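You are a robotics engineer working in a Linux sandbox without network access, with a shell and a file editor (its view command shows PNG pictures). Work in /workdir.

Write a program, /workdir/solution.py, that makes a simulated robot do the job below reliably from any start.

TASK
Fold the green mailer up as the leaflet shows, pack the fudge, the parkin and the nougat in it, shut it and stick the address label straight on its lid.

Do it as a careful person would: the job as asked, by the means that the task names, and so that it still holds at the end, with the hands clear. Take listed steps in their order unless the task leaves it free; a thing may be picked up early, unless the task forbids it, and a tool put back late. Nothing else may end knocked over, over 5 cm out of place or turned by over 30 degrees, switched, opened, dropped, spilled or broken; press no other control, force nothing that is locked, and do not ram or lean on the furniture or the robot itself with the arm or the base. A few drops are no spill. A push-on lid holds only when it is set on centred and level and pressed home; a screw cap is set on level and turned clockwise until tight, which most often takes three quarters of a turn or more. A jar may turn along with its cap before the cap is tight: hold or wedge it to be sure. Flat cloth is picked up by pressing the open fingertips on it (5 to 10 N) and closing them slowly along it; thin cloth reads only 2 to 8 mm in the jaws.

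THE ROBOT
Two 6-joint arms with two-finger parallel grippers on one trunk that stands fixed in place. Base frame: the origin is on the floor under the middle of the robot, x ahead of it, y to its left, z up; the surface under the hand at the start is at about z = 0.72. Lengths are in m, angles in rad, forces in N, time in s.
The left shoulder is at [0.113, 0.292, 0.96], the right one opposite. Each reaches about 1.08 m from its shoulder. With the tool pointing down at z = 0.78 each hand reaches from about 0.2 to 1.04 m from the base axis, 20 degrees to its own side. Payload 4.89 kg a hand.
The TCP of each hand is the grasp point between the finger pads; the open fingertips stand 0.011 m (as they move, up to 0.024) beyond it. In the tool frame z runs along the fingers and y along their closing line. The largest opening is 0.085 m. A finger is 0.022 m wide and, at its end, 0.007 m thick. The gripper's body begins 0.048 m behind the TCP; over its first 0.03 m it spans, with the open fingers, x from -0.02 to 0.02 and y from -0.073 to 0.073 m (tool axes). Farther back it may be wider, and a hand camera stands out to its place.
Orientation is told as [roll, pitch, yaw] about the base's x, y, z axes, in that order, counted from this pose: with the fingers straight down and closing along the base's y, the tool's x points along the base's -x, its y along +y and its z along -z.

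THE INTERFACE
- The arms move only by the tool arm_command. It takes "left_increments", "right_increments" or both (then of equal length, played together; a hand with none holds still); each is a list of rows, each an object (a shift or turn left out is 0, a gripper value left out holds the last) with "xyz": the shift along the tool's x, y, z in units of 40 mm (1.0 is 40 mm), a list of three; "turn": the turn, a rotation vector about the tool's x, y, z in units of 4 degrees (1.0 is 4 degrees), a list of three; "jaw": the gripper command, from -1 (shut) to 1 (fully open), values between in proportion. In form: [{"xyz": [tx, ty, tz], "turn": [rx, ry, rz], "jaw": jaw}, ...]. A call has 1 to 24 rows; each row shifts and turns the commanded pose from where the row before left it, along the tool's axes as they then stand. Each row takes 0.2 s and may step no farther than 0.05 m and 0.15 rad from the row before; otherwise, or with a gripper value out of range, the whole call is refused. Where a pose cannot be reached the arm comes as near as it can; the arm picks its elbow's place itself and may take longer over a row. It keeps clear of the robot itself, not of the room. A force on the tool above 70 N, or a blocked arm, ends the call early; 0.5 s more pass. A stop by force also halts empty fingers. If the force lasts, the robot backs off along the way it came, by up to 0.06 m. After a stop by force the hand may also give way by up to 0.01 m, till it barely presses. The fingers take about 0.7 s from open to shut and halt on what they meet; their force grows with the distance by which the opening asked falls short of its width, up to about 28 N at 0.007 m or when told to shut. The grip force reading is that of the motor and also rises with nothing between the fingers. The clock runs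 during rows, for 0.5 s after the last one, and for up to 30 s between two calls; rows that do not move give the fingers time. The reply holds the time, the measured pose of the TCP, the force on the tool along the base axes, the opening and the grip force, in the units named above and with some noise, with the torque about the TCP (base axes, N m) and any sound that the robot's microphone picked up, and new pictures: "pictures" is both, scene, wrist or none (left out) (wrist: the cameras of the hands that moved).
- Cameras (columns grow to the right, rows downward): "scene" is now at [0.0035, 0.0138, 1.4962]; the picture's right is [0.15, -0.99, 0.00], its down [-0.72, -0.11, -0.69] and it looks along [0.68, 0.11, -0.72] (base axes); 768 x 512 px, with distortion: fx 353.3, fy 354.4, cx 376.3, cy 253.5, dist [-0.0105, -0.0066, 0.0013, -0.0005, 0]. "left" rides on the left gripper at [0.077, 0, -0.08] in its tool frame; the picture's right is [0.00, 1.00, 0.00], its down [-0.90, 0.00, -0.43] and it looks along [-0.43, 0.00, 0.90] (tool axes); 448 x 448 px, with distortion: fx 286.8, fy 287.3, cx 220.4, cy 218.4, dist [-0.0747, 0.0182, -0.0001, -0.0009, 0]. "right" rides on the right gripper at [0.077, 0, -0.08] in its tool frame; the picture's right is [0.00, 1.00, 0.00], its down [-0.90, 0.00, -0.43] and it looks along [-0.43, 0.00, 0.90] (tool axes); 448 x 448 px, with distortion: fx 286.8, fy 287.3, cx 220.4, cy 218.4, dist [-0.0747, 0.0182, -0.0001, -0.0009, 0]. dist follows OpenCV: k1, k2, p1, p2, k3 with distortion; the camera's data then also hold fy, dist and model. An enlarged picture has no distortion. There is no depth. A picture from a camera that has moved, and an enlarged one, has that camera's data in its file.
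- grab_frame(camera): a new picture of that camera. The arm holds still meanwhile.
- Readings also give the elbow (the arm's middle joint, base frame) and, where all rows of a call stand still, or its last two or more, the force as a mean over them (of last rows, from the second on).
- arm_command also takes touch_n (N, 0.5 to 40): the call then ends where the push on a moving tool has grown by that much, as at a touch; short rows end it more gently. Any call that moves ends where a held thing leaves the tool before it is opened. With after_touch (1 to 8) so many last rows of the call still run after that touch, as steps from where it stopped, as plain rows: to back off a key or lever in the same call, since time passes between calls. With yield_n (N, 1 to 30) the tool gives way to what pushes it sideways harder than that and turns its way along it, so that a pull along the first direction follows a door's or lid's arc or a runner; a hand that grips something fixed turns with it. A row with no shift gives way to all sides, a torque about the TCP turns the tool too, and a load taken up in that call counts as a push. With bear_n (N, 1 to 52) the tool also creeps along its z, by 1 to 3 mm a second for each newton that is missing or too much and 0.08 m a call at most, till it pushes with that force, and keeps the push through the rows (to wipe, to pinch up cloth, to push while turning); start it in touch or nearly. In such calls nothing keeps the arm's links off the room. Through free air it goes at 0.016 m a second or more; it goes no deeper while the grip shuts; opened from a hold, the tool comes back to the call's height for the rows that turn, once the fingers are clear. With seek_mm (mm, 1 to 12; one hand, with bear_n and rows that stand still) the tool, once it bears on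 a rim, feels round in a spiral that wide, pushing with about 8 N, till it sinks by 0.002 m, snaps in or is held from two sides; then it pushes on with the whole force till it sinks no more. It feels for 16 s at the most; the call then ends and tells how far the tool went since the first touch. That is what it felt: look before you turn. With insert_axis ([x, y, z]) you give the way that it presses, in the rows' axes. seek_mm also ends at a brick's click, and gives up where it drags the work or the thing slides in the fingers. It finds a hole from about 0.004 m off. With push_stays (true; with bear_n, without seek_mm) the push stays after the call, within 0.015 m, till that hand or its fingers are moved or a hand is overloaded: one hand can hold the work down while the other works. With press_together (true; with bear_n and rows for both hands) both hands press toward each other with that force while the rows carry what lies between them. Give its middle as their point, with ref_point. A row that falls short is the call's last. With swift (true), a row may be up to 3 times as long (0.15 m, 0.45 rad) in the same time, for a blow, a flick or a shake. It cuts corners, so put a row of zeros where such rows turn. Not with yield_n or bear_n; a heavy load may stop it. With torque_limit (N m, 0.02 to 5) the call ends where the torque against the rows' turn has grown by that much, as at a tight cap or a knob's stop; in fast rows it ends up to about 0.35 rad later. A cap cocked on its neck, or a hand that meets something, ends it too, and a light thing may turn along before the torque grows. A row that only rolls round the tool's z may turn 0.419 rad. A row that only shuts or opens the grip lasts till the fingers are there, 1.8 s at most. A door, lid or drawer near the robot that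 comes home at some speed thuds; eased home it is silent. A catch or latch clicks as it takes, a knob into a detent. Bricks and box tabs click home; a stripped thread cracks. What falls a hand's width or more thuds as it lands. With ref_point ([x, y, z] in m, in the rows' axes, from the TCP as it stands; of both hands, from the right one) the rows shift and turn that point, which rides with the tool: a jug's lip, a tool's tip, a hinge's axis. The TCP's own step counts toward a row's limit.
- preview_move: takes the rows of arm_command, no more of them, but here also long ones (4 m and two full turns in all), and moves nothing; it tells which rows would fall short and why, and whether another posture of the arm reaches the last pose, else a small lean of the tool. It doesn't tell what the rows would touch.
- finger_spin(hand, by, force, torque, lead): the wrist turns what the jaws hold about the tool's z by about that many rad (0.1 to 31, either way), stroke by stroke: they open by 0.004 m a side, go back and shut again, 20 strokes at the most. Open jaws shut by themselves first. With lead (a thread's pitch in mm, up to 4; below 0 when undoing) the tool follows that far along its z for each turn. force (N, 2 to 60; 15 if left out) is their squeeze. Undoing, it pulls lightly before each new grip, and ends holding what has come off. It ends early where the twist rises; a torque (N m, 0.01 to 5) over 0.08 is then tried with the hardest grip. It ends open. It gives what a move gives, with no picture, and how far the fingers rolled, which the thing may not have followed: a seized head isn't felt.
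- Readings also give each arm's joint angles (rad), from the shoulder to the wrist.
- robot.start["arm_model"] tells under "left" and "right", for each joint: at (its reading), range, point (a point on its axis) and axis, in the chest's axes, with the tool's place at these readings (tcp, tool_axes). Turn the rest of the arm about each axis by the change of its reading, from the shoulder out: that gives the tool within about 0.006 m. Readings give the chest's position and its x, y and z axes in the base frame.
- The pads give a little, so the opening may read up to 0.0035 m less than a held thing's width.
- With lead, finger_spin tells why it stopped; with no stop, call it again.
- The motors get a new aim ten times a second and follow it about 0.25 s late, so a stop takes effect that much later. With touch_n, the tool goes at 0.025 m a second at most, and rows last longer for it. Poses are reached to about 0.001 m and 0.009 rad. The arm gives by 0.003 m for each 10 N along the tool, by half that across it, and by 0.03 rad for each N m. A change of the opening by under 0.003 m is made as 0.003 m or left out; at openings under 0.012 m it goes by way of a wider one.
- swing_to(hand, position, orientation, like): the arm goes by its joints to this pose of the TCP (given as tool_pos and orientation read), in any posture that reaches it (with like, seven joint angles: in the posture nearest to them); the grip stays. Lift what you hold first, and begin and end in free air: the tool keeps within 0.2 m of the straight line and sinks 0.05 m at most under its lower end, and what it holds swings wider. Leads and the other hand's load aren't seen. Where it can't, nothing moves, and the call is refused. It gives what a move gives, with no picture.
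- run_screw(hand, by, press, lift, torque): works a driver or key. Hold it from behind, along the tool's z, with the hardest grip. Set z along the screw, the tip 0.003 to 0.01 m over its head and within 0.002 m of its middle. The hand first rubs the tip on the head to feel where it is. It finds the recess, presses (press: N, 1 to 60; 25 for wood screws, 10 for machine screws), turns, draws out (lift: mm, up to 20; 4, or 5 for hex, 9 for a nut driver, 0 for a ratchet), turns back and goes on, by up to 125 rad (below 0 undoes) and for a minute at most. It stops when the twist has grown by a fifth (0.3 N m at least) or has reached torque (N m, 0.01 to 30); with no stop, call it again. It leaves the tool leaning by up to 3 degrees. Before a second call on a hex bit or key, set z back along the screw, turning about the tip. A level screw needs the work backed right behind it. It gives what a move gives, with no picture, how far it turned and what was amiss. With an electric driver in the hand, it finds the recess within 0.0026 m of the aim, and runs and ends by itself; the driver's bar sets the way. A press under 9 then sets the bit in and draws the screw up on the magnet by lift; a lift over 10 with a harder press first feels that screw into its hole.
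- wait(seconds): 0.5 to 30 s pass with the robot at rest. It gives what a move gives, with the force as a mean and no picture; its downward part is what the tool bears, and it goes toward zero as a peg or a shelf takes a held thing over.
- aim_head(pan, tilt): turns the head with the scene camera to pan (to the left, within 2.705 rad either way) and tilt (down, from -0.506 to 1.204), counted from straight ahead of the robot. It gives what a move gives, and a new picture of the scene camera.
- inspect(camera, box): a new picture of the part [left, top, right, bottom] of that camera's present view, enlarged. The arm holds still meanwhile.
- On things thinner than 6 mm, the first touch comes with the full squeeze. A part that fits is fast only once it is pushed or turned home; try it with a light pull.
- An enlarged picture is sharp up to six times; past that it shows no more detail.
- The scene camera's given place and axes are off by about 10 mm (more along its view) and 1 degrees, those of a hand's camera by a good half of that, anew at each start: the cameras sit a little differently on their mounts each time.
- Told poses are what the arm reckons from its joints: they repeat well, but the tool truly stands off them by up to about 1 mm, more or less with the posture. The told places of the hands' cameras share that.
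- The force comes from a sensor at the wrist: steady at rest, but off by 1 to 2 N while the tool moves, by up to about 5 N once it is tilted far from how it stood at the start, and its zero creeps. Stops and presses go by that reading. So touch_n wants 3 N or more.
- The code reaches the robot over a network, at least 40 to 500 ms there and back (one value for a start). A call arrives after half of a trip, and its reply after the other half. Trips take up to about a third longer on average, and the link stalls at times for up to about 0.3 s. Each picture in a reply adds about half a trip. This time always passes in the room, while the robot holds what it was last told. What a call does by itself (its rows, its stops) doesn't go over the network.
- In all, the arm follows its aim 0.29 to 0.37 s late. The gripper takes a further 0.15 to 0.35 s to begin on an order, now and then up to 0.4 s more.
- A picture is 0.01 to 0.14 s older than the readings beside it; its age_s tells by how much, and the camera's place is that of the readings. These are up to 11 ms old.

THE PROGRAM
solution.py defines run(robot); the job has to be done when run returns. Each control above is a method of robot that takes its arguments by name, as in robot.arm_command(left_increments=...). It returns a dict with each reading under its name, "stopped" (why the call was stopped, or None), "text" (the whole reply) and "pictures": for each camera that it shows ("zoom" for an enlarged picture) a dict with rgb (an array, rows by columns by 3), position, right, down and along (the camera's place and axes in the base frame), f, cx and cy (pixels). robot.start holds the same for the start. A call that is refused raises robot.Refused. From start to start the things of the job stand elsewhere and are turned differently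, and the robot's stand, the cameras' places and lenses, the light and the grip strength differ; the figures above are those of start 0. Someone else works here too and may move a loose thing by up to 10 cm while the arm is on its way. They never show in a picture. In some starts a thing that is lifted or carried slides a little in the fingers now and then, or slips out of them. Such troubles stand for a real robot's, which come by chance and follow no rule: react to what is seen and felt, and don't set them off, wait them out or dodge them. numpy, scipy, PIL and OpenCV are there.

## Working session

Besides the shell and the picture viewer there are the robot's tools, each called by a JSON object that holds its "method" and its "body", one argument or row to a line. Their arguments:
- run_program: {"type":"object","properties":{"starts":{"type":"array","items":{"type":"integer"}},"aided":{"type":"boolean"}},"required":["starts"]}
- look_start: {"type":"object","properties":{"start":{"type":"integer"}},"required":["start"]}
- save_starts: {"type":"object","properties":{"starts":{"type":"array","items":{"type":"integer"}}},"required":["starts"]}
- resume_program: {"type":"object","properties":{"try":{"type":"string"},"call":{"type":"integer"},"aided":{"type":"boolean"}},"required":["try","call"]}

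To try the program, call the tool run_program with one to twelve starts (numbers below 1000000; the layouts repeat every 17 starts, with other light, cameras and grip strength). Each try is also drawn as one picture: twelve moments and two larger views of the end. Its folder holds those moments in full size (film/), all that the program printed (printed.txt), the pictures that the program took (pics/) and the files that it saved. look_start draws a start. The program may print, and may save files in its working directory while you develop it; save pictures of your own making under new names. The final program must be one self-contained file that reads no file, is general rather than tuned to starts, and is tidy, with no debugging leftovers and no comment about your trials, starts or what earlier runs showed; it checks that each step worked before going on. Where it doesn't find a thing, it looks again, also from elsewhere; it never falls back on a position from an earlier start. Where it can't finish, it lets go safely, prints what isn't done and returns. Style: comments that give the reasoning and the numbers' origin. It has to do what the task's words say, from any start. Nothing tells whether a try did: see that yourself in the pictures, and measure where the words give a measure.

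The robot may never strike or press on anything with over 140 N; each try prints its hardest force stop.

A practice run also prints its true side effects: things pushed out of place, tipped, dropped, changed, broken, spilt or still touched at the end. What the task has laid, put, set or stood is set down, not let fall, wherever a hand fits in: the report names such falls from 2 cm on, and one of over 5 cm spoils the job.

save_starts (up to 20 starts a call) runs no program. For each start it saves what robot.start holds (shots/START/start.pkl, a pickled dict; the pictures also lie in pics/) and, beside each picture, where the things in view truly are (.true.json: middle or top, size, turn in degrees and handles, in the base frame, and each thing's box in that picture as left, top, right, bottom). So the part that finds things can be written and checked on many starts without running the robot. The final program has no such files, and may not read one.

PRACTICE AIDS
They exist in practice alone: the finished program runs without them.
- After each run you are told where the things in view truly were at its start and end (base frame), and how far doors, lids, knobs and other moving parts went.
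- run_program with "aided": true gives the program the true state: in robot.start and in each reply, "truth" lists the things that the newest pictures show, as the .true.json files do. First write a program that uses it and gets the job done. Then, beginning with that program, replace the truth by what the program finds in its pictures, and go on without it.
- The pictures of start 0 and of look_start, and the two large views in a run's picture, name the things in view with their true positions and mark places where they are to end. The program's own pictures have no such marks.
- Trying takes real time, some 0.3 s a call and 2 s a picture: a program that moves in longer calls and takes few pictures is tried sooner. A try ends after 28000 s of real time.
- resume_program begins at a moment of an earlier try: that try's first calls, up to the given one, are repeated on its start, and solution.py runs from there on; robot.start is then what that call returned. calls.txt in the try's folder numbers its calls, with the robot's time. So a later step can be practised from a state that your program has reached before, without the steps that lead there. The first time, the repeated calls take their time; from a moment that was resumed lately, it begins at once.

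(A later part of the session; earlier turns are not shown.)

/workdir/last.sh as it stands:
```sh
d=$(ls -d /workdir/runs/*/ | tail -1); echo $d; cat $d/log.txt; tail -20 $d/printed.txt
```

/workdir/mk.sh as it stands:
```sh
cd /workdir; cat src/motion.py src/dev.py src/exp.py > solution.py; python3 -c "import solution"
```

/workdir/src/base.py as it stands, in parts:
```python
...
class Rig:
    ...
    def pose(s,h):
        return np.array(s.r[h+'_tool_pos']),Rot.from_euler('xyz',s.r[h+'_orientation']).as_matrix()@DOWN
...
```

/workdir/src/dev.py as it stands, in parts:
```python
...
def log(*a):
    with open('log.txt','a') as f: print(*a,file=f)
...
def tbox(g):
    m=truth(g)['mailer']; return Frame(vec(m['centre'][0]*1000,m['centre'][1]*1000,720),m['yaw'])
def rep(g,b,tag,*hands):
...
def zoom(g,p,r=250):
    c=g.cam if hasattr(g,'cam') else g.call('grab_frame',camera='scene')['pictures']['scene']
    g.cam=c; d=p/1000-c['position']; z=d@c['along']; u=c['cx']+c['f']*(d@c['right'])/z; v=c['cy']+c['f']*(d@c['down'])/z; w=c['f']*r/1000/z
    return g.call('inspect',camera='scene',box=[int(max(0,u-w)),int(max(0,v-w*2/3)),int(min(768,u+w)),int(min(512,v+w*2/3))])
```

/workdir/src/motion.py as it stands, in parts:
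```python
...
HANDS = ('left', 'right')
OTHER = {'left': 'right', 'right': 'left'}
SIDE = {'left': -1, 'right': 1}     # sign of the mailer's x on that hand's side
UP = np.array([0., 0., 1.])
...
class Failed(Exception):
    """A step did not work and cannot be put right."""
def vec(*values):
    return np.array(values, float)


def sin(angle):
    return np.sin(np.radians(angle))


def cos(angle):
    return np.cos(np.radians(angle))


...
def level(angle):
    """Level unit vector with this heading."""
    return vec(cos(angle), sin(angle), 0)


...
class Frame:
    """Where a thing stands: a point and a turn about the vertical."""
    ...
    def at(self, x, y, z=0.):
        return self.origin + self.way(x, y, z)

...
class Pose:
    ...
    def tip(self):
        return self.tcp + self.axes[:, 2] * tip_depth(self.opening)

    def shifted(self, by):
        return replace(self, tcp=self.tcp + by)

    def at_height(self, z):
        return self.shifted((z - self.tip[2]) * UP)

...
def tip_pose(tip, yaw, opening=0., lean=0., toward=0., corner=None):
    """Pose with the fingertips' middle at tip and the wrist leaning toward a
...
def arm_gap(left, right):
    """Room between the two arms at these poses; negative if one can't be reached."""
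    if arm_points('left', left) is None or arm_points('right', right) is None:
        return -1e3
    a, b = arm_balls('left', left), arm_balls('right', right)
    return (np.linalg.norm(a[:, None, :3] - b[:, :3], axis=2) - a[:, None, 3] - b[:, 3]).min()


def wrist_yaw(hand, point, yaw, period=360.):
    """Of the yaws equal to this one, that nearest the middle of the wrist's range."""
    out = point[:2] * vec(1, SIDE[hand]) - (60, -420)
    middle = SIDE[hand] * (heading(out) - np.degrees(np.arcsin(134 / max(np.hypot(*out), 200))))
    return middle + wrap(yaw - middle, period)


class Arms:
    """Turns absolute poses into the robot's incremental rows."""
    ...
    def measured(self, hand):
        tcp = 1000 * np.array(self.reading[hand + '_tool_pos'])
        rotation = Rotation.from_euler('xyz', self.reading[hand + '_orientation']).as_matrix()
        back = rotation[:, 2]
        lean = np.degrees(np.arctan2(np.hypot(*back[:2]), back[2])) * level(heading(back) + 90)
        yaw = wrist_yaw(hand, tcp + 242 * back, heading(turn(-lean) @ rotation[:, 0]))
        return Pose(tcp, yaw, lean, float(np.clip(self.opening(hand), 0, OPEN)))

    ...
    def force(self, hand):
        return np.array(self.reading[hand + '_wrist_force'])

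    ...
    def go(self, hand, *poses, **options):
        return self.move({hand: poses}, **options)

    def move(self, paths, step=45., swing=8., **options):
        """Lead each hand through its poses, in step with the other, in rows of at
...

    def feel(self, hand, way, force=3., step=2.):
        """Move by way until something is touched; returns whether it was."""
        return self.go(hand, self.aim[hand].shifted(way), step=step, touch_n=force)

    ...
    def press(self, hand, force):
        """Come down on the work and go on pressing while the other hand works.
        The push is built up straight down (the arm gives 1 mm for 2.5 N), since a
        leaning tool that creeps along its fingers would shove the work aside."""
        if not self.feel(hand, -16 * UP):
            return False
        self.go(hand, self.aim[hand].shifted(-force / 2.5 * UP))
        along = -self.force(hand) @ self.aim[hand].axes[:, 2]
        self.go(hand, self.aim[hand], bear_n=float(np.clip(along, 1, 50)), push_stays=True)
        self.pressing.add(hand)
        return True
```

```bash
cd /workdir; ls start0/pics pics runs/013_start0 runs/012_start0; cat shots/0/pics/000_scene.true.json | head -150
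```

```text
pics:

runs/012_start0:
calls.txt
film
film.png
log.txt
pics
printed.txt
solution.py

runs/013_start0:
calls.txt
film
film.png
log.txt
printed.txt
solution.py

start0/pics:
000_left.json
000_left.png
000_right.json
000_right.png
000_scene.json
000_scene.png
{"time_s": 0.0, "things": [{"name": "green mailer", "centre": [0.65, 0.095, 0.721], "size": [0.206, 0.128, 0.003], "yaw": -128.0, "tilt": 0, "foot_top_z": [0.72, 0.723], "box": [340, 248, 424, 312]}, {"name": "fudge", "centre": [0.744, 0.534, 0.728], "size": [0.095, 0.052, 0.016], "yaw": 142.0, "tilt": 0, "foot_top_z": [0.72, 0.736], "box": [229, 227, 265, 253]}, {"name": "green mailer inside", "top": [0.653, 0.093, 0.723], "size": [0.162, 0.101], "yaw": -128.0}, {"name": "parkin", "centre": [0.876, 0.477, 0.728], "size": [0.088, 0.055, 0.016], "yaw": 165.0, "tilt": 0, "foot_top_z": [0.72, 0.736], "box": [264, 203, 292, 225]}, {"name": "nougat", "centre": [0.885, 0.56, 0.728], "size": [0.085, 0.048, 0.016], "yaw": 175.0, "tilt": 0, "foot_top_z": [0.72, 0.736], "box": [243, 200, 268, 221]}, {"name": "address label", "centre": [0.806, -0.307, 0.795], "size": [0.1, 0.092, 0.0], "yaw": -115.0, "tilt": 0, "foot_top_z": [0.794, 0.796], "box": [503, 220, 547, 251]}, {"name": "green mailer right outer wall", "centre": [0.564, -0.016, 0.721], "moves": "turns", "axis": [-0.79, 0.61, 0.0], "pivot": [0.587, 0.013, 0.721], "now": 0.0, "shut_open": [90.0, 0.0], "box": [392, 285, 445, 330]}, {"name": "green mailer right wall top", "centre": [0.54, -0.047, 0.721], "moves": "turns", "axis": [-0.79, 0.61, 0.0], "pivot": [0.542, -0.044, 0.721], "now": 0.0, "shut_open": [90.0, 0.0], "box": [414, 302, 445, 331]}, {"name": "green mailer right inner wall", "centre": [0.516, -0.078, 0.721], "handles": [[0.499, -0.101, 0.721]], "moves":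 "turns", "axis": [-0.79, 0.61, 0.0], "pivot": [0.538, -0.05, 0.721], "now": 0.0, "shut_open": [90.0, 0.0], "box": [416, 303, 467, 348]}, {"name": "green mailer right back ear", "centre": [0.65, -0.067, 0.721], "handles": [[0.632, -0.083, 0.721]], "moves": "turns", "axis": [-0.79, 0.61, 0.0], "pivot": [0.669, -0.046, 0.721], "now": 0.0, "shut_open": [90.0, 0.0], "box": [424, 272, 452, 296]}, {"name": "green mailer right front ear", "centre": [0.493, 0.054, 0.721], "handles": [[0.482, 0.033, 0.721]], "moves": "turns", "axis": [-0.79, 0.61, 0.0], "pivot": [0.509, 0.078, 0.721], "now": -0.0, "shut_open": [90.0, 0.0], "box": [372, 312, 406, 340]}, {"name": "green mailer back wall", "centre": [0.73, 0.034, 0.721], "moves": "turns", "axis": [-0.61, -0.79, 0.0], "pivot": [0.701, 0.056, 0.721], "now": -0.0, "shut_open": [90.0, 0.0], "box": [374, 237, 439, 285]}, {"name": "green mailer front wall", "centre": [0.571, 0.157, 0.721], "moves": "turns", "axis": [0.61, 0.79, 0.0], "pivot": [0.599, 0.134, 0.721], "now": 0.0, "shut_open": [90.0, 0.0], "box": [322, 271, 391, 328]}, {"name": "green mailer right lid wing", "centre": [0.735, -0.122, 0.721], "handles": [[0.728, -0.152, 0.721]], "moves": "turns", "axis": [-0.79, 0.61, 0.0], "pivot": [0.75, -0.099, 0.721], "now": 0.0, "shut_open": [90.0, 0.0], "box": [438, 249, 474, 273]}, {"name": "green mailer left front ear", "centre": [0.65, 0.258, 0.721], "handles": [[0.668, 0.274, 0.721]], "moves": "turns", "axis": [0.79, -0.61, 0.0], "pivot": [0.631, 0.236, 0.721], "now": -0.0, "shut_open": [90.0, 0.0], "box": [314, 261, 341, 284]}, {"name": "green mailer lid", "centre": [0.808, -0.027, 0.721], "moves": "turns", "axis": [-0.61, -0.79, 0.0], "pivot": [0.758, 0.011, 0.721], "now": -0.0, "shut_open": [90.0, 0.0], "box": [392, 221, 462, 270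]}]}
```

View /workdir/start0/pics/000_scene.png

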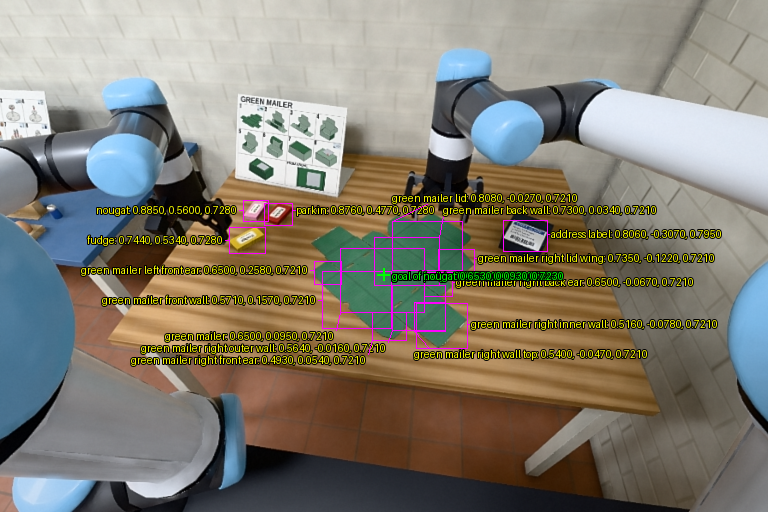

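```bash
cd /workdir; ls tmp runs/002_start15/pics runs/003_start0/pics runs/012_start0/pics; cat runs/012_start0/log.txt | tail -30
```

```text
runs/012_start0/pics:
000_left.json
000_left.png
000_right.json
000_right.png
000_scene.json
000_scene.png

tmp:
a.png
b.png
m0.png
m1.png
m2.png
m3.png
rect.py
top.py
[28 49s] arc 18 |l tip=[ -51.5 -143.3 21.2] e=[-1.4 -2.9 -0.9] F=[-1.4 -9.3 -1.9] o=0.0 fw=17 box=[-1. 2. 2.],-127.0,0
[29 50s] arc 21 |l tip=[ -51.5 -142.5 24.1] e=[-1.4 -3.2 -1.4] F=[-1.7 -9.4 -1.7] o=0.0 fw=19 box=[-1. 2. 1.],-127.0,0
[30 52s] arc 24 |l tip=[ -51.6 -141.2 27.6] e=[-1.5 -3.4 -1.3] F=[-1.7 -9.8 -1. ] o=0.0 fw=22 box=[-1. 2. 1.],-127.0,0
[31 53s] off fw=5 box=[-1. 2. 1.],-127.0,0
[33 59s] table 52.00000000000001 70 |l tip=[ -50.9 -107. 3.8] e=[-0.9 0.3 -0. ] F=[0.6 0.2 1.8] o=70.8 fw=5 box=[-1. 2. 1.],-127.0,0
[35 64s] edge |l tip=[-51. -99. 4.2] e=[-1. 0. -0.1] F=[ 0.6 -2.8 0.5] o=71.3 fw=4 box=[-1. 2. 1.],-127.0,0
[36 65s] preload |l tip=[-51.1 -98.3 4.4] e=[-1.1 -2.2 -0.2] F=[-0.9 -7.7 0.6] o=72.5 fw=5 box=[-1. 2. 1.],-127.0,0
[37 66s] slide |l tip=[-49.2 -97.9 3.9] e=[-2.2 -1.9 -0.7] F=[-3.3 -8.4 0.3] o=72.5 fw=5 box=[-1. 2. 1.],-127.0,0
[38 68s] slide |l tip=[-46.5 -97.9 4.1] e=[-2.5 -1.9 -0.5] F=[-3.8 -7.7 0.7] o=72.5 fw=6 box=[-1. 2. 1.],-127.0,0
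[39 70s] slide |l tip=[-43.4 -97.8 4.1] e=[-2.4 -1.8 -0.4] F=[-3.7 -7.3 0.5] o=72.0 fw=7 box=[-2. 2. 1.],-127.0,0
[41 74s] edge |l tip=[-51. -98.4 3.9] e=[-1.1 0. -0.4] F=[ 1.1 -2.1 1.4] o=71.3 fw=7 box=[-2. 2. 1.],-127.0,0
[42 76s] preload |l tip=[-51.1 -97.5 3.8] e=[-1.2 -2.1 -0.8] F=[-1. -8. -0.2] o=72.5 fw=7 box=[-2. 2. 1.],-127.0,0
[43 77s] arc 3 |l tip=[-51.1 -97.2 7. ] e=[-1.1 -1.9 -1.1] F=[-1. -7.3 -0.4] o=72.0 fw=9 box=[-2. 2. 1.],-127.0,0
[44 78s] arc 6 |l tip=[-51.1 -96.9 10.8] e=[-1.1 -1.9 -1. ] F=[-1. -6.6 -0.7] o=72.0 fw=12 box=[-2. 2. 1.],-127.0,0
[45 80s] arc 9 |l tip=[-51.1 -95.9 14.2] e=[-1.2 -1.3 -1.2] F=[-1.1 -6.9 -1.5] o=72.0 fw=15 box=[-2. 2. 1.],-127.0,0
[46 81s] arc 12 |l tip=[-51.2 -95.4 17.1] e=[-1.2 -1.6 -1.7] F=[-0.9 -6.3 -1.3] o=71.5 fw=18 box=[-2. 2. 1.],-127.0,0
[47 83s] arc 15 |l tip=[-51.3 -94.3 20.8] e=[-1.3 -1.3 -1.5] F=[-0.9 -5. -2.1] o=71.5 fw=20 box=[-2. 2. 1.],-127.0,0
[48 84s] arc 18 |l tip=[-51.2 -93.1 24.2] e=[-1.2 -1.2 -1.6] F=[-1.3 -3.9 -2.9] o=71.3 fw=23 box=[-2. 2. 2.],-127.0,0
[49 86s] arc 21 |l tip=[-51.2 -91.6 27.7] e=[-1.2 -0.9 -1.5] F=[-0.8 -4. -3.1] o=71.3 fw=26 box=[-2. 2. 2.],-127.0,0
[50 87s] arc 24 |l tip=[-51.1 -90.7 30.7] e=[-1.1 -1.3 -1.9] F=[-1.1 -3.4 -2.7] o=71.3 fw=28 box=[-2. 2. 2.],-127.0,0
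[51 88s] arc 27 |l tip=[-51.2 -88.9 34. ] e=[-1.3 -1.1 -1.9] F=[ 1. -3.9 -2.6] o=71.3 fw=31 box=[-2. 2. 2.],-127.0,0
[52 90s] arc 30 |l tip=[-51.1 -87.2 37. ] e=[-1.2 -1.1 -2.1] F=[-0.5 -3.6 -2.6] o=71.3 fw=34 box=[-2. 2. 2.],-127.0,0
[53 91s] arc 33 |l tip=[-51.2 -85.1 40.1] e=[-1.3 -1. -2.1] F=[-0.7 -3.2 -2.7] o=71.3 fw=36 box=[-2. 2. 2.],-127.0,0
[54 93s] arc 36 |l tip=[-51.1 -83.3 43.6] e=[-1.1 -1.3 -1.6] F=[ 0.9 -3.7 -1.9] o=71.3 fw=39 box=[-2. 2. 2.],-127.0,0
[55 94s] arc 39 |l tip=[-51.2 -80.8 46.8] e=[-1.2 -1. -1.3] F=[-0.1 -4.1 -1.5] o=71.3 fw=42 box=[-2. 2. 1.],-127.0,0
[56 95s] arc 42 |l tip=[-51.4 -78.6 49.7] e=[-1.4 -1.1 -1.2] F=[ 0.2 -3.2 -2.2] o=71.3 fw=45 box=[-2. 2. 1.],-127.0,0
[57 97s] arc 45 |l tip=[-51.6 -75.9 52.4] e=[-1.6 -1. -1.1] F=[-0.8 -3.2 -2.4] o=71.3 fw=48 box=[-2. 2. 1.],-127.0,0
[58 98s] arc 48 |l tip=[-51.2 -73.6 54.8] e=[-1.2 -1.3 -1.2] F=[-1.1 -3.4 -2.1] o=71.3 fw=50 box=[-2. 2. 1.],-127.0,0
[59 100s] off fw=24 box=[-2. 2. 1.],-127.0,0
[59 100s] end |r tip=[-43.1 32.6 3.4] e=[-2.8 2.2 18.9] F=[ 5.7 -0.2 37.1] o=0.0 fw=24 box=[-2. 2. 1.],-127.0,0ls: cannot access 'runs/002_start15/pics': No such file or directory
ls: cannot access 'runs/003_start0/pics': No such file or directory
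```

```bash
cd /workdir; sed -n '/^def run/,$p' runs/012_start0/solution.py; head -30 runs/012_start0/log.txt; head -20 runs/012_start0/calls.txt | cut -c1-200; python3 - <<'E'
import pickle
s=pickle.load(open('shots/0/start.pkl','rb'))
print(s.keys()); print(s['text'][:1500])
E
```

```text
def run(robot):
    g=Arms(robot); b=tbox(g); A,Bh='right','left'
    pin=tip_pose(b.at(-40,30,12),wrist_yaw(A,b.origin,b.yaw-90+180),0,12,-90)
    yaw0=wrist_yaw(Bh,b.origin,b.yaw,180)
    g.move({A:[pin.shifted(100*UP),pin],Bh:[tip_pose(b.at(-50,-155,100),yaw0)]})
    g.press(A,50); rep(g,b,'pin',A)
    # tip on top
    g.go(Bh,tip_pose(b.at(-60,-125,8),yaw0-90)); g.feel(Bh,-12*UP); rep(g,b,'top',Bh); g.go(Bh,g.aim[Bh].shifted(-3*UP)); rep(g,b,'top',Bh)
    for i in range(3): g.go(Bh,g.aim[Bh].shifted(b.way(4,0)),step=1); rep(g,b,' slide',Bh)
    g.go(Bh,g.aim[Bh].shifted(15*UP))
    for yaw,op,lean in ((yaw0-90,0,0),(yaw0,70,5)):
        def P(y,z,x=-50): 
            p=tip_pose(b.at(x,y,z),yaw,op,lean,b.yaw-90,corner=b.way(0,-1 if op else 1))
            return p.shifted(b.way(0,-7 if op else 0))
        g.go(Bh,P(-142,20),P(-142,6))
        g.feel(Bh,-12*UP); rep(g,b,f'table {yaw} {op}',Bh); e0=g.aim[Bh].shifted(0.3*UP)
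        g.go(Bh,e0.shifted(4*UP),e0)
        g.feel(Bh,b.way(0,14),4,1); rep(g,b,' edge',Bh)
        g.go(Bh,g.aim[Bh].shifted(b.way(0,3))); rep(g,b,' preload',Bh)
        for i in range(3): g.go(Bh,g.aim[Bh].shifted(b.way(3,0)),step=1); rep(g,b,' slide',Bh)
        g.go(Bh,e0.shifted(2*UP),e0)
        g.feel(Bh,b.way(0,14),4,1); rep(g,b,' edge',Bh)
        e=g.aim[Bh]; L=72.6; r=L-3
        arc=lambda a,r=r: e.shifted(b.way(0,L-r*cos(a),r*sin(a)))
        g.go(Bh,arc(0)); rep(g,b,' preload',Bh)
        for a in range(3,25 if not op else 50,3):
            g.go(Bh,arc(a-1.5),arc(a)); rep(g,b,f' arc {a}',Bh)
            if a>3 and truth(g)['front wall']['now']<2: break
        g.go(Bh,g.aim[Bh].shifted(b.way(0,-15)));rep(g,b,' off')
    rep(g,b,'end',A)
[4 8s] pin |r tip=[-41. 30.5 3.4] e=[-0.9 0.2 18.9] F=[12.4 -5.6 37.6] o=0.0 box=[0. 0. 1.],-128.0,0
[6 14s] top |l tip=[ -60.7 -124.5 3.4] e=[-0.7 0.6 -0. ] F=[-0.1 -0.6 1.9] o=0.0 box=[0. 0. 1.],-128.0,0
[7 15s] top |l tip=[ -60.7 -124.5 3.3] e=[-0.7 0.7 2.9] F=[ 1.1 -2.7 8.8] o=0.0 box=[0. 0. 1.],-128.0,0
[8 17s] slide |l tip=[ -58.7 -124. 3.3] e=[-2.6 1. 2.9] F=[-4.2 -0.1 7.5] o=0.0 box=[0. 0. 1.],-128.0,0
[9 19s] slide |l tip=[ -54.9 -123.3 3.4] e=[-2.7 1.8 3. ] F=[-4.4 -0.8 7. ] o=0.0 box=[0. 0. 1.],-128.0,0
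[10 20s] slide |l tip=[ -50.9 -123.2 3.4] e=[-2.7 1.9 3. ] F=[-4.4 0.3 6.9] o=0.0 box=[-1. 1. 1.],-128.0,0
[13 25s] table -37.99999999999999 0 |l tip=[ -51. -152.1 0.3] e=[-1. 1. -0.] F=[ 0.4 -0.5 1.6] o=0.0 box=[-1. 1. 1.],-128.0,0
[15 29s] edge |l tip=[ -51.2 -147.7 0.4] e=[-1.2 0. -0.2] F=[ 0.5 -1.9 0. ] o=0.0 box=[-1. 0. 1.],-128.0,0
[16 30s] preload |l tip=[ -51.2 -147.6 0.5] e=[-1.2 -2.8 -0.1] F=[-0.9 -7.5 2.5] o=0.0 box=[-1. 0. 1.],-128.0,0
[17 32s] slide |l tip=[ -49.2 -147. 0.5] e=[-2.1 -2.1 -0.1] F=[-3.5 -9.1 2.1] o=0.0 box=[-1. 1. 1.],-127.0,0
[18 33s] slide |l tip=[ -46.6 -146.9 0.4] e=[-2.5 -2. -0.2] F=[-4.3 -7.3 2. ] o=0.0 box=[-1. 1. 1.],-127.0,0
[19 35s] slide |l tip=[ -43.6 -146.7 0.4] e=[-2.5 -1.8 -0.2] F=[-4.3 -8.2 1.7] o=0.0 box=[-1. 1. 1.],-127.0,0
[21 39s] edge |l tip=[ -51.2 -146.7 0.3] e=[-1.2 0. -0.3] F=[ 0.5 -2.1 0.9] o=0.0 box=[-1. 2. 1.],-127.0,0
[22 41s] preload |l tip=[ -51.2 -146.5 0.4] e=[-1.2 -2.8 -0.2] F=[ 0.2 -10.3 3.3] o=0.0 box=[-1. 2. 1.],-127.0,0
[23 42s] arc 3 |l tip=[ -51.3 -146.7 3. ] e=[-1.3 -2.9 -1.2] F=[-0.2 -7.7 -0.4] o=0.0 fw=2 box=[-1. 2. 1.],-127.0,0
[24 43s] arc 6 |l tip=[ -51.3 -146.3 6.4] e=[-1.2 -2.9 -1.5] F=[-1.1 -9.6 -1.1] o=0.0 fw=5 box=[-1. 2. 1.],-127.0,0
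[25 45s] arc 9 |l tip=[ -51.5 -145.9 9.5] e=[-1.4 -2.9 -2. ] F=[-1.3 -9.2 -1.3] o=0.0 fw=7 box=[-1. 2. 1.],-127.0,0
[26 46s] arc 12 |l tip=[ -51.4 -145.2 13.2] e=[-1.4 -2.9 -1.9] F=[-1.7 -8.7 -2.2] o=0.0 fw=10 box=[-1. 2. 1.],-127.0,0
[27 48s] arc 15 |l tip=[ -51.4 -144.7 16.8] e=[-1.4 -3.2 -1.8] F=[-1.4 -9.2 -2. ] o=0.0 fw=13 box=[-1. 2. 1.],-127.0,0
[28 49s] arc 18 |l tip=[ -51.5 -143.3 21.2] e=[-1.4 -2.9 -0.9] F=[-1.4 -9.3 -1.9] o=0.0 fw=17 box=[-1. 2. 2.],-127.0,0
[29 50s] arc 21 |l tip=[ -51.5 -142.5 24.1] e=[-1.4 -3.2 -1.4] F=[-1.7 -9.4 -1.7] o=0.0 fw=19 box=[-1. 2. 1.],-127.0,0
[30 52s] arc 24 |l tip=[ -51.6 -141.2 27.6] e=[-1.5 -3.4 -1.3] F=[-1.7 -9.8 -1. ] o=0.0 fw=22 box=[-1. 2. 1.],-127.0,0
[31 53s] off fw=5 box=[-1. 2. 1.],-127.0,0
[33 59s] table 52.00000000000001 70 |l tip=[ -50.9 -107. 3.8] e=[-0.9 0.3 -0. ] F=[0.6 0.2 1.8] o=70.8 fw=5 box=[-1. 2. 1.],-127.0,0
[35 64s] edge |l tip=[-51. -99. 4.2] e=[-1. 0. -0.1] F=[ 0.6 -2.8 0.5] o=71.3 fw=4 box=[-1. 2. 1.],-127.0,0
[36 65s] preload |l tip=[-51.1 -98.3 4.4] e=[-1.1 -2.2 -0.2] F=[-0.9 -7.7 0.6] o=72.5 fw=5 box=[-1. 2. 1.],-127.0,0
[37 66s] slide |l tip=[-49.2 -97.9 3.9] e=[-2.2 -1.9 -0.7] F=[-3.3 -8.4 0.3] o=72.5 fw=5 box=[-1. 2. 1.],-127.0,0
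[38 68s] slide |l tip=[-46.5 -97.9 4.1] e=[-2.5 -1.9 -0.5] F=[-3.8 -7.7 0.7] o=72.5 fw=6 box=[-1. 2. 1.],-127.0,0
[39 70s] slide |l tip=[-43.4 -97.8 4.1] e=[-2.4 -1.8 -0.4] F=[-3.7 -7.3 0.5] o=72.0 fw=7 box=[-2. 2. 1.],-127.0,0
[41 74s] edge |l tip=[-51. -98.4 3.9] e=[-1.1 0. -0.4] F=[ 1.1 -2.1 1.4] o=71.3 fw=7 box=[-2. 2. 1.],-127.0,0
1 2.9 s arm_command
2 5.0 s arm_command
3 6.3 s arm_command
4 7.5 s arm_command
5 11.8 s arm_command
6 13.5 s arm_command
7 14.8 s arm_command
8 16.6 s arm_command
9 18.6 s arm_command
10 20.4 s arm_command
11 21.7 s arm_command
12 23.1 s arm_command
13 24.9 s arm_command
14 26.4 s arm_command
15 28.9 s arm_command
16 30.1 s arm_command
17 31.7 s arm_command
18 33.3 s arm_command
19 34.9 s arm_command
20 36.4 s arm_command
dict_keys(['stopped', 'text', 't', 'left_tool_pos', 'left_orientation', 'left_wrist_force', 'left_ft_torque', 'left_opening', 'left_finger_force', 'left_joint angles', 'left_elbow', 'right_tool_pos', 'right_orientation', 'right_wrist_force', 'right_ft_torque', 'right_opening', 'right_finger_force', 'right_joint angles', 'right_elbow', 'chest position', 'chest axes', 'head pan, tilt', 'pictures', 'arm_model'])
t: 0.0
left_tool_pos: [0.4702, 0.4435, 1.0076]
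left_orientation: [0.0, -0.002, 0.002]
left_wrist_force: [0.0, 0.0, 0.0]
left_ft_torque: [0.0, 0.0, 0.0]
left_opening: 0.0852
left_finger_force: 0.0
left_joint angles: [-0.389, -0.195, 0.0, 2.098, 1.904, 1.571, -0.387]
left_elbow: [-0.0139, 0.382, 1.3771]
right_tool_pos: [0.5594, -0.0302, 1.0376]
right_orientation: [0.0, 0.0, 0.0]
right_wrist_force: [0.0, 0.0, 0.0]
right_ft_torque: [0.0, 0.0, 0.0]
right_opening: 0.0852
right_finger_force: 0.0
right_joint angles: [0.449, 0.326, 0.0, 1.459, 1.785, 1.571, 0.45]
right_elbow: [0.1801, -0.3551, 1.3631]
chest position: [-0.0, 0.0, 0.9599]
chest axes: [[1.0, -0.0002, 0.0], [0.0002, 1.0, 0.0], [0.0, 0.0, 1.0]]
head pan, tilt: [0.154, 0.81]
```

View /workdir/runs/012_start0/film.png

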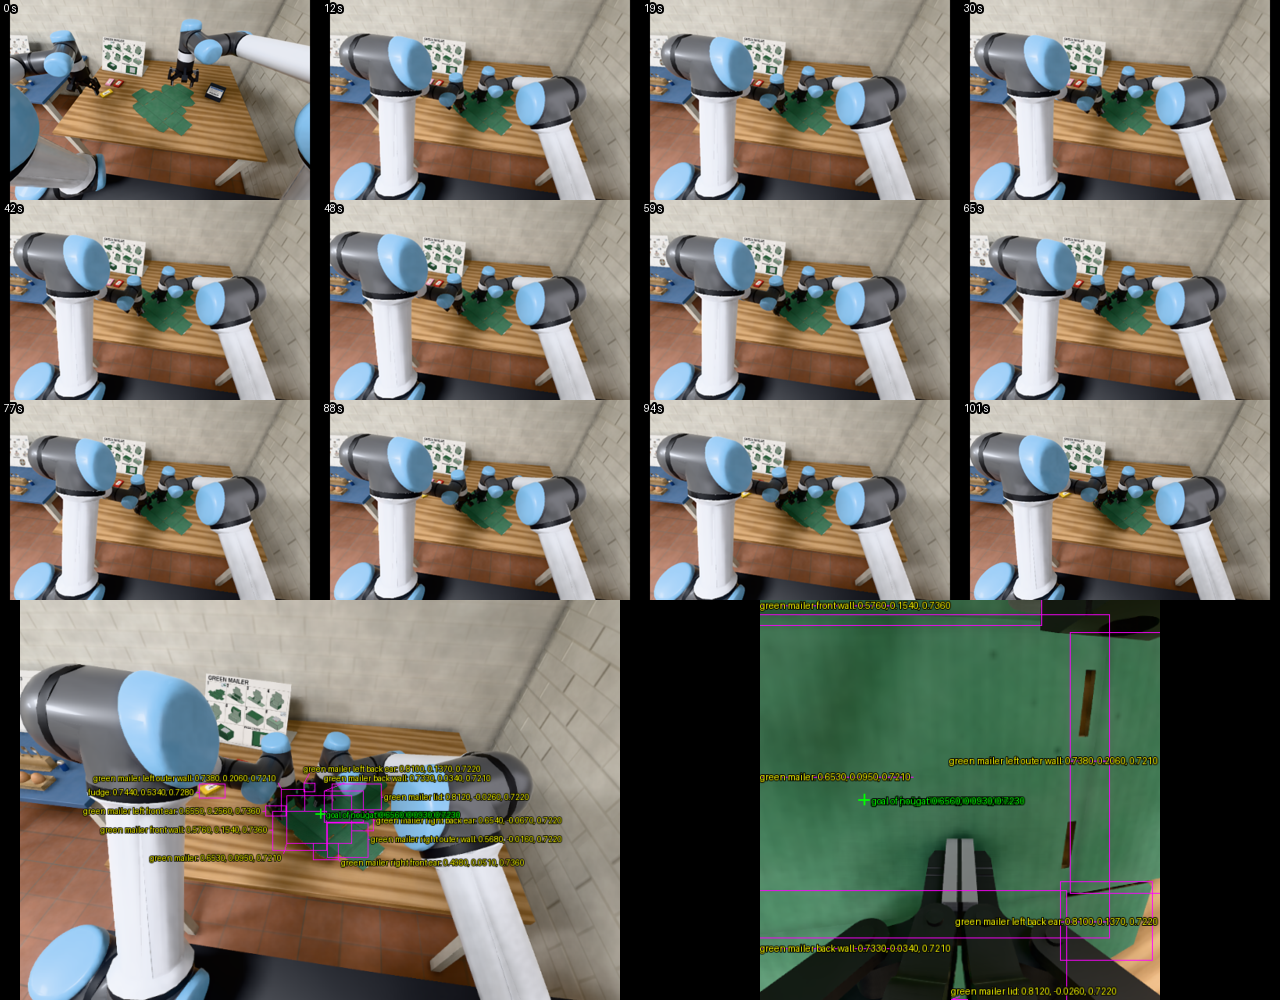

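```bash
cd /workdir
python3 - <<'E'
import re
s=open('/workdir/src/motion.py').read()
s=s.replace("""The push is built up straight down (the arm gives 1 mm for 2.5 N)""","""The push is built up straight down (the arm gives 1 mm for 2 N)""").replace("-force / 2.5 * UP","-force / 2 * UP")
s=s.replace("""    def feel(self, hand""","""    def travel(self, targets, height):
        \"\"\"Go to these poses by way of a safe height of the fingertips.\"\"\"
        def raised(pose):
            return pose.at_height(max(height, pose.tip[2]))
        self.move({hand: (raised(self.aim[hand]), raised(pose), pose) for hand, pose in targets.items()})

    def feel(self, hand""")
s+='''
    def let_up(self, hand, by=20.):
        """End a press.  The commanded pose lies deep in the work by then; it is
        raised first, and taken from the readings again once the hand is free."""
        depth = max(0., (self.measured(hand).tcp - self.aim[hand].tcp)[2])
        self.go(hand, self.aim[hand].shifted((depth + by) * UP))
        self.aim[hand] = replace(self.measured(hand), opening=self.aim[hand].opening)
'''
open('/workdir/src/motion.py','w').write(s)
E
cat > src/fold.py <<'E'


# ---------------------------------------------------------------------------
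# The mailer.  Its frame lies on the table under the middle of the base, with x
# to its right and y toward the lid.
# ---------------------------------------------------------------------------

TABLE = 720.
CARD = 2.6                  # thickness; the creases hinge half way through it
HALF_LENGTH, HALF_DEPTH = 103.2, 64.
WALL = 73.
SQUARE = -90.               # the mailer's yaw with its front toward the robot


class Flap:
    """All that hangs on one crease of the base, taken as one stiff panel."""

    def __init__(self, box, facing, distance, length):
        self.heading = box.yaw + facing
        self.out, self.along = level(self.heading), level(self.heading + 90)
        self.crease = box.origin + distance * self.out + CARD / 2 * UP
        self.length = length

    def point(self, radius, angle, along):
        """A point on its outer face when it is raised by angle."""
        ray, normal = (cos(a) * self.out + sin(a) * UP for a in (angle, angle - 90))
        return self.crease + along * self.along + radius * ray + CARD / 2 * normal

    def pusher(self, point, yaw, lean=0.):
        """Shut fingers, leaning outward, with their inner edge at point."""
        return tip_pose(point, yaw, 0, lean, self.heading, corner=-self.out)

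    def sweep(self, along, yaw, angles, lean=15., depth=18.):
        """Poses that push it through these angles.  While it is flatter than the
        fingers, its free edge rides on their side, depth above their tips; from
        there on the tips push on its face."""
        poses = []
        for angle in angles:
            tilt = min(lean, angle / 3)
            if angle < 90 - tilt:
                below = min(depth, 4 + angle / 2) * (sin(tilt) * self.out + cos(tilt) * UP)
                point = self.point(self.length - 2, angle, along) - below
            else:
                point = self.point(self.length - 2 - depth, angle, along)
            point[2] = max(point[2], TABLE + 1.5 + 22 * sin(tilt))
            poses.append(self.pusher(point, yaw, tilt))
        return poses


def front_flap(box):
    return Flap(box, -90, HALF_DEPTH, 72.6)


def back_flap(box):
    return Flap(box, 90, HALF_DEPTH, 264.)


def side_flap(box, side):
    return Flap(box, 90 - 90 * side, HALF_LENGTH, 152.)


def steps(first, last, step=6.):
    return np.linspace(first, last, int(np.ceil(abs(last - first) / step)) + 1)


PARK = {hand: tip_pose(vec(400, -520 * SIDE[hand], TABLE + 300), 0, 0) for hand in HANDS}


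class Job:
    def __init__(self, robot):
        self.arms = Arms(robot)
        self.box = None
        self.height = TABLE + 130       # fingertips clear everything from here up

    def park(self, *hands):
        self.arms.travel({hand: PARK[hand] for hand in hands or HANDS}, self.height)

    def pin(self, hand, pose, force):
        self.arms.travel({hand: pose.shifted(12 * UP)}, self.height)
        if not self.arms.press(hand, force):
            raise Failed('the mailer was not under the hand')

    def crack(self, hand, flap, along, yaw, angle, preload):
        """Lift a flap that lies flat far enough for its crease to keep a few
        degrees.  No finger gets under the card, so the fingers' side is pressed
        against its edge and carries it up by friction."""
        arms = self.arms
        start = flap.pusher(flap.point(flap.length + 9, 0, along), yaw)
        arms.travel({hand: start.shifted(6 * UP)}, self.height)
        if not arms.feel(hand, -12 * UP):
            return False
        arms.go(hand, arms.aim[hand].shifted(4 * UP), arms.aim[hand].shifted(0.3 * UP))
        if not arms.feel(hand, -20 * flap.out, 4, 1):
            return False
        edge = arms.aim[hand]
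        rep(arms, self.box, 'edge', hand)
        flap.crease = flap.crease + ((edge.tcp - start.tcp) @ flap.out + 9) * flap.out
        radius = flap.length - preload
        arc = [edge.shifted((radius * cos(a) - flap.length) * flap.out + radius * sin(a) * UP)
               for a in steps(0, angle, np.degrees(4 / flap.length))]
        arms.go(hand, arc[0])
        rep(arms, self.box, 'preload', hand)
        arms.go(hand, *arc[1:])
        rep(arms, self.box, 'cracked', hand)
        arms.go(hand, arms.aim[hand].shifted((flap.length + 8 - radius * cos(angle)) * flap.out), start.shifted(2 * UP))
        rep(arms, self.box, 'off', hand)
        return True

    def plan_front(self, box):
        """Of the ways to pin the base and raise the front wall, the one that
        leaves most room between the arms."""
        flap, plans = front_flap(box), []
        for hand, side, flip, spin, away in product(HANDS, (-1, 1), (0, 180), (0, 90, 180, 270), (45, 90, 135)):
            other, along = OTHER[hand], 35 * side
            spot = box.at(-25 * side, 32, CARD)
            pin = tip_pose(spot, wrist_yaw(other, spot, box.yaw + spin), 0, 15, box.yaw + away)
            yaw = wrist_yaw(hand, box.origin, flap.heading + flip)
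            gap = min(arm_gap(**{hand: pose, other: pin}) for pose in flap.sweep(along, yaw, (0, 70, 110, 140)))
            plans.append((gap, hand, along, yaw, pin))
        return max(plans, key=lambda plan: plan[0])
E
cat > src/exp.py <<'E'
def run(robot):
    j=Job(robot); g=j.arms; b=j.box=tbox(g)
    gap,hand,along,yaw,pin=j.plan_front(b); log(gap,hand,along,yaw,pin)
    j.park()
    j.pin(OTHER[hand],pin,40); rep(g,b,'pin',OTHER[hand])
    f=front_flap(b)
    j.crack(hand,f,along,yaw,26,4)
    a0=5
    for a in (70,90,110,125,135):
        g.go(hand,*f.sweep(along,yaw,steps(a0,a,5))); rep(g,b,f'push {a}',hand)
        a0=a-55
        g.go(hand,*f.sweep(along,yaw,steps(a,a0,10))); rep(g,b,f'  rest',hand)
    g.let_up(OTHER[hand]); rep(g,b,'up',OTHER[hand])
    j.park(); rep(g,b,'parked')
    zoom(g,b.origin,330)
E
echo 'cd /workdir; cat src/motion.py src/fold.py src/dev.py src/exp.py > solution.py; python3 -c "import solution"' > mk.sh; sh mk.sh
cat > tmp/plan.py <<'E'
import sys,json,time; sys.path.insert(0,'/workdir')
from solution import *
for s in range(17):
    T={t['name']:t for t in json.load(open(f'/workdir/shots/{s}/pics/000_scene.true.json'))['things']}
    m=T['green mailer']; b=Frame(vec(m['centre'][0]*1000,m['centre'][1]*1000,720),m['yaw'])
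    t=time.time(); p=Job.plan_front(None,b); print(s,b,round(p[0]),p[1:4],round(p[4].yaw),round(time.time()-t,1))
E
python3 tmp/plan.py
```

```text
0 Frame(origin=array([650.,  95., 720.]), yaw=-128.0) 53 ('left', -35, np.float64(-37.99999999999999)) 142 0.4
1 Frame(origin=array([591., 230., 720.]), yaw=142.0) 53 ('left', 35, np.float64(-128.0)) 52 0.2
2 Frame(origin=array([684.,  34., 720.]), yaw=61.0) 53 ('right', -35, np.float64(151.0)) -29 0.3
3 Frame(origin=array([637., 134., 720.]), yaw=127.0) 53 ('left', 35, np.float64(-143.00000000000003)) 37 0.2
4 Frame(origin=array([669., -73., 720.]), yaw=-178.0) 53 ('left', 35, np.float64(-88.0)) 92 0.4
5 Frame(origin=array([ 822., -105.,  720.]), yaw=100.0) -1000 ('left', -35, np.float64(10.0)) 100 0.1
6 Frame(origin=array([613.,  27., 720.]), yaw=59.0) 53 ('right', -35, np.float64(149.0)) -31 0.3
7 Frame(origin=array([ 679., -105.,  720.]), yaw=64.0) 53 ('right', -35, np.float64(154.0)) -26 0.2
8 Frame(origin=array([670., -96., 720.]), yaw=131.0) 53 ('left', 35, np.float64(-139.0)) 41 0.4
9 Frame(origin=array([701., 139., 720.]), yaw=161.0) 53 ('left', 35, np.float64(-108.99999999999997)) 71 0.3
10 Frame(origin=array([ 725., -116.,  720.]), yaw=-1.0) 53 ('right', -35, np.float64(88.99999999999999)) -91 0.3
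11 Frame(origin=array([473.,  53., 720.]), yaw=-151.0) 53 ('left', 35, np.float64(-61.000000000000014)) 119 0.4
12 Frame(origin=array([620., -34., 720.]), yaw=139.0) 53 ('left', 35, np.float64(-131.0)) 49 0.4
13 Frame(origin=array([633.,  70., 720.]), yaw=-147.0) 53 ('left', -35, np.float64(-56.99999999999999)) 123 0.4
14 Frame(origin=array([601., 121., 720.]), yaw=-104.0) 53 ('left', -35, np.float64(-14.000000000000007)) 166 0.3
15 Frame(origin=array([652., -33., 720.]), yaw=-13.0) 53 ('right', -35, np.float64(77.0)) -103 0.4
16 Frame(origin=array([534., 113., 720.]), yaw=-15.0) 53 ('right', -35, np.float64(75.0)) -105 0.4
```

{"method": "run_program", "body": {
  "starts": [0],
  "aided": true
}}

```text
start 0: the program ran to its end; ended at 70 s after 26 calls; force stops 0; side effects: none; picture: runs/014_start0/film.png
truly, at the start (base frame, m): green mailer middle [0.65, 0.095, 0.721], turned -128.0 degrees; fudge middle [0.744, 0.534, 0.728], turned 142.0 degrees; green mailer inside top [0.653, 0.093, 0.723], turned -128.0 degrees; parkin middle [0.876, 0.477, 0.728], turned 165.0 degrees; nougat middle [0.885, 0.56, 0.728], turned 175.0 degrees; address label middle [0.806, -0.307, 0.795], turned -115.0 degrees; green mailer right outer wall middle [0.564, -0.016, 0.721], turned to 0.0 degrees (shut 90.0, open 0.0); green mailer right wall top middle [0.54, -0.047, 0.721], turned to 0.0 degrees (shut 90.0, open 0.0); green mailer right inner wall middle [0.516, -0.078, 0.721], turned to 0.0 degrees (shut 90.0, open 0.0); green mailer right back ear middle [0.65, -0.067, 0.721], turned to 0.0 degrees (shut 90.0, open 0.0); green mailer right front ear middle [0.493, 0.054, 0.721], turned to -0.0 degrees (shut 90.0, open 0.0); green mailer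 back wall middle [0.73, 0.034, 0.721], turned to -0.0 degrees (shut 90.0, open 0.0); green mailer front wall middle [0.571, 0.157, 0.721], turned to 0.0 degrees (shut 90.0, open 0.0); green mailer right lid wing middle [0.735, -0.122, 0.721], turned to 0.0 degrees (shut 90.0, open 0.0); green mailer left front ear middle [0.65, 0.258, 0.721], turned to -0.0 degrees (shut 90.0, open 0.0); green mailer lid middle [0.808, -0.027, 0.721], turned to -0.0 degrees (shut 90.0, open 0.0)
truly, at the end (base frame, m): green mailer middle [0.651, 0.096, 0.722], turned -128.0 degrees; fudge middle [0.744, 0.534, 0.728], turned 142.0 degrees; green mailer inside top [0.654, 0.093, 0.723], turned -128.0 degrees; parkin middle [0.876, 0.477, 0.728], turned 165.0 degrees; nougat middle [0.885, 0.56, 0.728], turned 175.0 degrees; address label middle [0.806, -0.307, 0.795], turned -115.0 degrees
truly, parts that move: green mailer right outer wall turns from 90 (shut) to 0 (open) degrees: 0 at the start, 0 to 0 on the way, 0 at the end; green mailer right wall top turns from 90 (shut) to 0 (open) degrees: 0 at the start, 0 to 0 on the way, -0 at the end; green mailer right inner wall turns from 90 (shut) to 0 (open) degrees: 0 at the start, 0 to 0 on the way, 0 at the end; green mailer right back ear turns from 90 (shut) to 0 (open) degrees: 0 at the start, 0 to 0 on the way, 0 at the end; green mailer right front ear turns from 90 (shut) to 0 (open) degrees: -0 at the start, -0 to -0 on the way, 0 at the end; green mailer back wall turns from 90 (shut) to 0 (open) degrees: -0 at the start, -0 to -0 on the way, 0 at the end; green mailer front wall turns from 90 (shut) to 0 (open) degrees: 0 at the start, 0 to 0 on the way, -0 at the end; green mailer right lid wing turns from 90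 (shut) to 0 (open) degrees: 0 at the start, 0 to 0 on the way, 0 at the end
```

```bash
cd /workdir; sh last.sh
```

```text
/workdir/runs/014_start0/
53.41777678378175 left -35 -37.99999999999999 Pose(tcp=array([660.5827681 ,  49.4254681 , 745.81132102]), yaw=np.float64(142.0), lean=array([14.88819227,  1.82804015,  0.        ]), opening=0)
[5 14s] pin |r tip=[24.4 31.9 4. ] e=[-0.4 -0.2 18.6] F=[12.2 -6.6 41.2] o=0.0 box=[0. 0. 1.],-128.0,0
[9 24s] edge |l tip=[ -35.8 -153.1 0.3] e=[-0.8 0. -0.5] F=[ 0. -0.5 0. ] o=0.0 box=[0. 0. 1.],-128.0,0
[10 25s] preload |l tip=[ -35.8 -150. 0.5] e=[-0.9 -0.9 -0.3] F=[-0.2 -0.4 0.2] o=0.0 box=[0. 0. 1.],-128.0,0
[11 28s] cracked |l tip=[ -36.2 -142.3 30.4] e=[-1.3 -0.1 -0.5] F=[ 0.2 -0.1 -0.5] o=0.0 box=[-1. 1. 1.],-128.0,0
[12 30s] off |l tip=[ -35.9 -157.5 1.5] e=[-0.9 -0.9 -0.5] F=[-0.4 -0.2 0.1] o=0.0 box=[-1. 1. 1.],-128.0,0
[13 33s] push 70 |l tip=[ -36.1 -101.2 46.9] e=[-1.2 -0.3 -0.1] F=[ 0.2 -0.4 -0.7] o=0.0 box=[-1. 0. 1.],-128.0,0
[14 36s] rest |l tip=[ -35.8 -148.8 5.8] e=[-0.8 -0.7 -0.1] F=[0. 0.1 0.3] o=0.0 box=[-1. 0. 1.],-128.0,0
[15 40s] push 90 |l tip=[-36.1 -81.8 50.3] e=[-1.1 -0.3 -0.8] F=[-0.7 -0.3 -0.3] o=0.0 box=[-1. 0. 1.],-128.0,0
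[16 42s] rest |l tip=[ -36.1 -135.5 20.7] e=[-1.1 -0.2 -0.2] F=[-0.2 0.1 -0.3] o=0.0 box=[-1. 0. 1.],-128.0,0
[17 47s] push 110 |l tip=[-35.8 -63.8 47.3] e=[-0.8 -0.4 -1. ] F=[-0.3 -0.4 -0.4] o=0.0 box=[-1. 0. 1.],-128.0,0
[18 49s] rest |l tip=[ -36. -117.2 37.9] e=[-0.9 -0.2 -0.3] F=[-0.3 0.5 -0.4] o=0.0 box=[-1. 0. 1.],-128.0,0
[19 53s] push 125 |l tip=[-35.9 -51.9 41.5] e=[-0.8 -0.8 -0.8] F=[ 0.3 -0.4 -0.7] o=0.0 box=[-1. 0. 1.],-128.0,0
[20 56s] rest |l tip=[ -36.1 -101.2 46.3] e=[-1.1 -0.4 -0.7] F=[-0.1 -0.4 -0.5] o=0.0 box=[-1. 0. 1.],-128.0,0
[21 59s] push 135 |l tip=[-36.2 -44.1 35.9] e=[-1.2 -0.3 -0.7] F=[-0.5 -0.2 -0.3] o=0.0 box=[-1. 0. 1.],-128.0,0
[22 62s] rest |l tip=[-36.5 -90.5 49.3] e=[-1.4 -0.1 -0.7] F=[-0.4 0.2 -0.2] o=0.0 box=[-1. 0. 1.],-128.0,0
[23 63s] up |r tip=[24.6 31.9 23.3] e=[0. 0. 0.] F=[0.7 0.2 0. ] o=0.0 box=[-1. 0. 2.],-128.0,0
[24 69s] parked box=[-1. 0. 2.],-128.0,0
   [25]> taken
```

```bash
cd /workdir; python3 - <<'E'
s=open('/workdir/src/fold.py').read()
a=s.index("        arms.go(hand, arms.aim[hand].shifted(4 * UP), arms.aim[hand].shifted(0.3 * UP))")
b=s.index("        rep(arms, self.box, 'cracked', hand)")
s=s[:a]+'''        arms.go(hand, arms.aim[hand].shifted(4 * UP), arms.aim[hand].shifted(0.8 * UP))
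        free = arms.force(hand)
        for _ in range(3):      # a touch that builds up no force was a rub on the table
            beyond = (arms.aim[hand].tcp - start.tcp) @ flap.out + 20
            if beyond < 1 or not arms.feel(hand, -beyond * flap.out, 4, 1):
                return False
            edge = arms.aim[hand]
            rep(arms, self.box, 'edge', hand)
            arms.go(hand, edge.shifted(-preload * flap.out))
            rep(arms, self.box, 'preload', hand)
            if (arms.force(hand) - free) @ flap.out > 1.5 * preload:
                break
        else:
            return False
        flap.crease = flap.crease + ((edge.tcp - start.tcp) @ flap.out + 9) * flap.out
        radius = flap.length - preload
        arms.go(hand, *[edge.shifted((radius * cos(a) - flap.length) * flap.out + radius * sin(a) * UP)
                        for a in steps(0, angle, np.degrees(4 / flap.length))])
'''+s[b:]
open('/workdir/src/fold.py','w').write(s)
E
sh mk.sh
```

```text
(no output)
```

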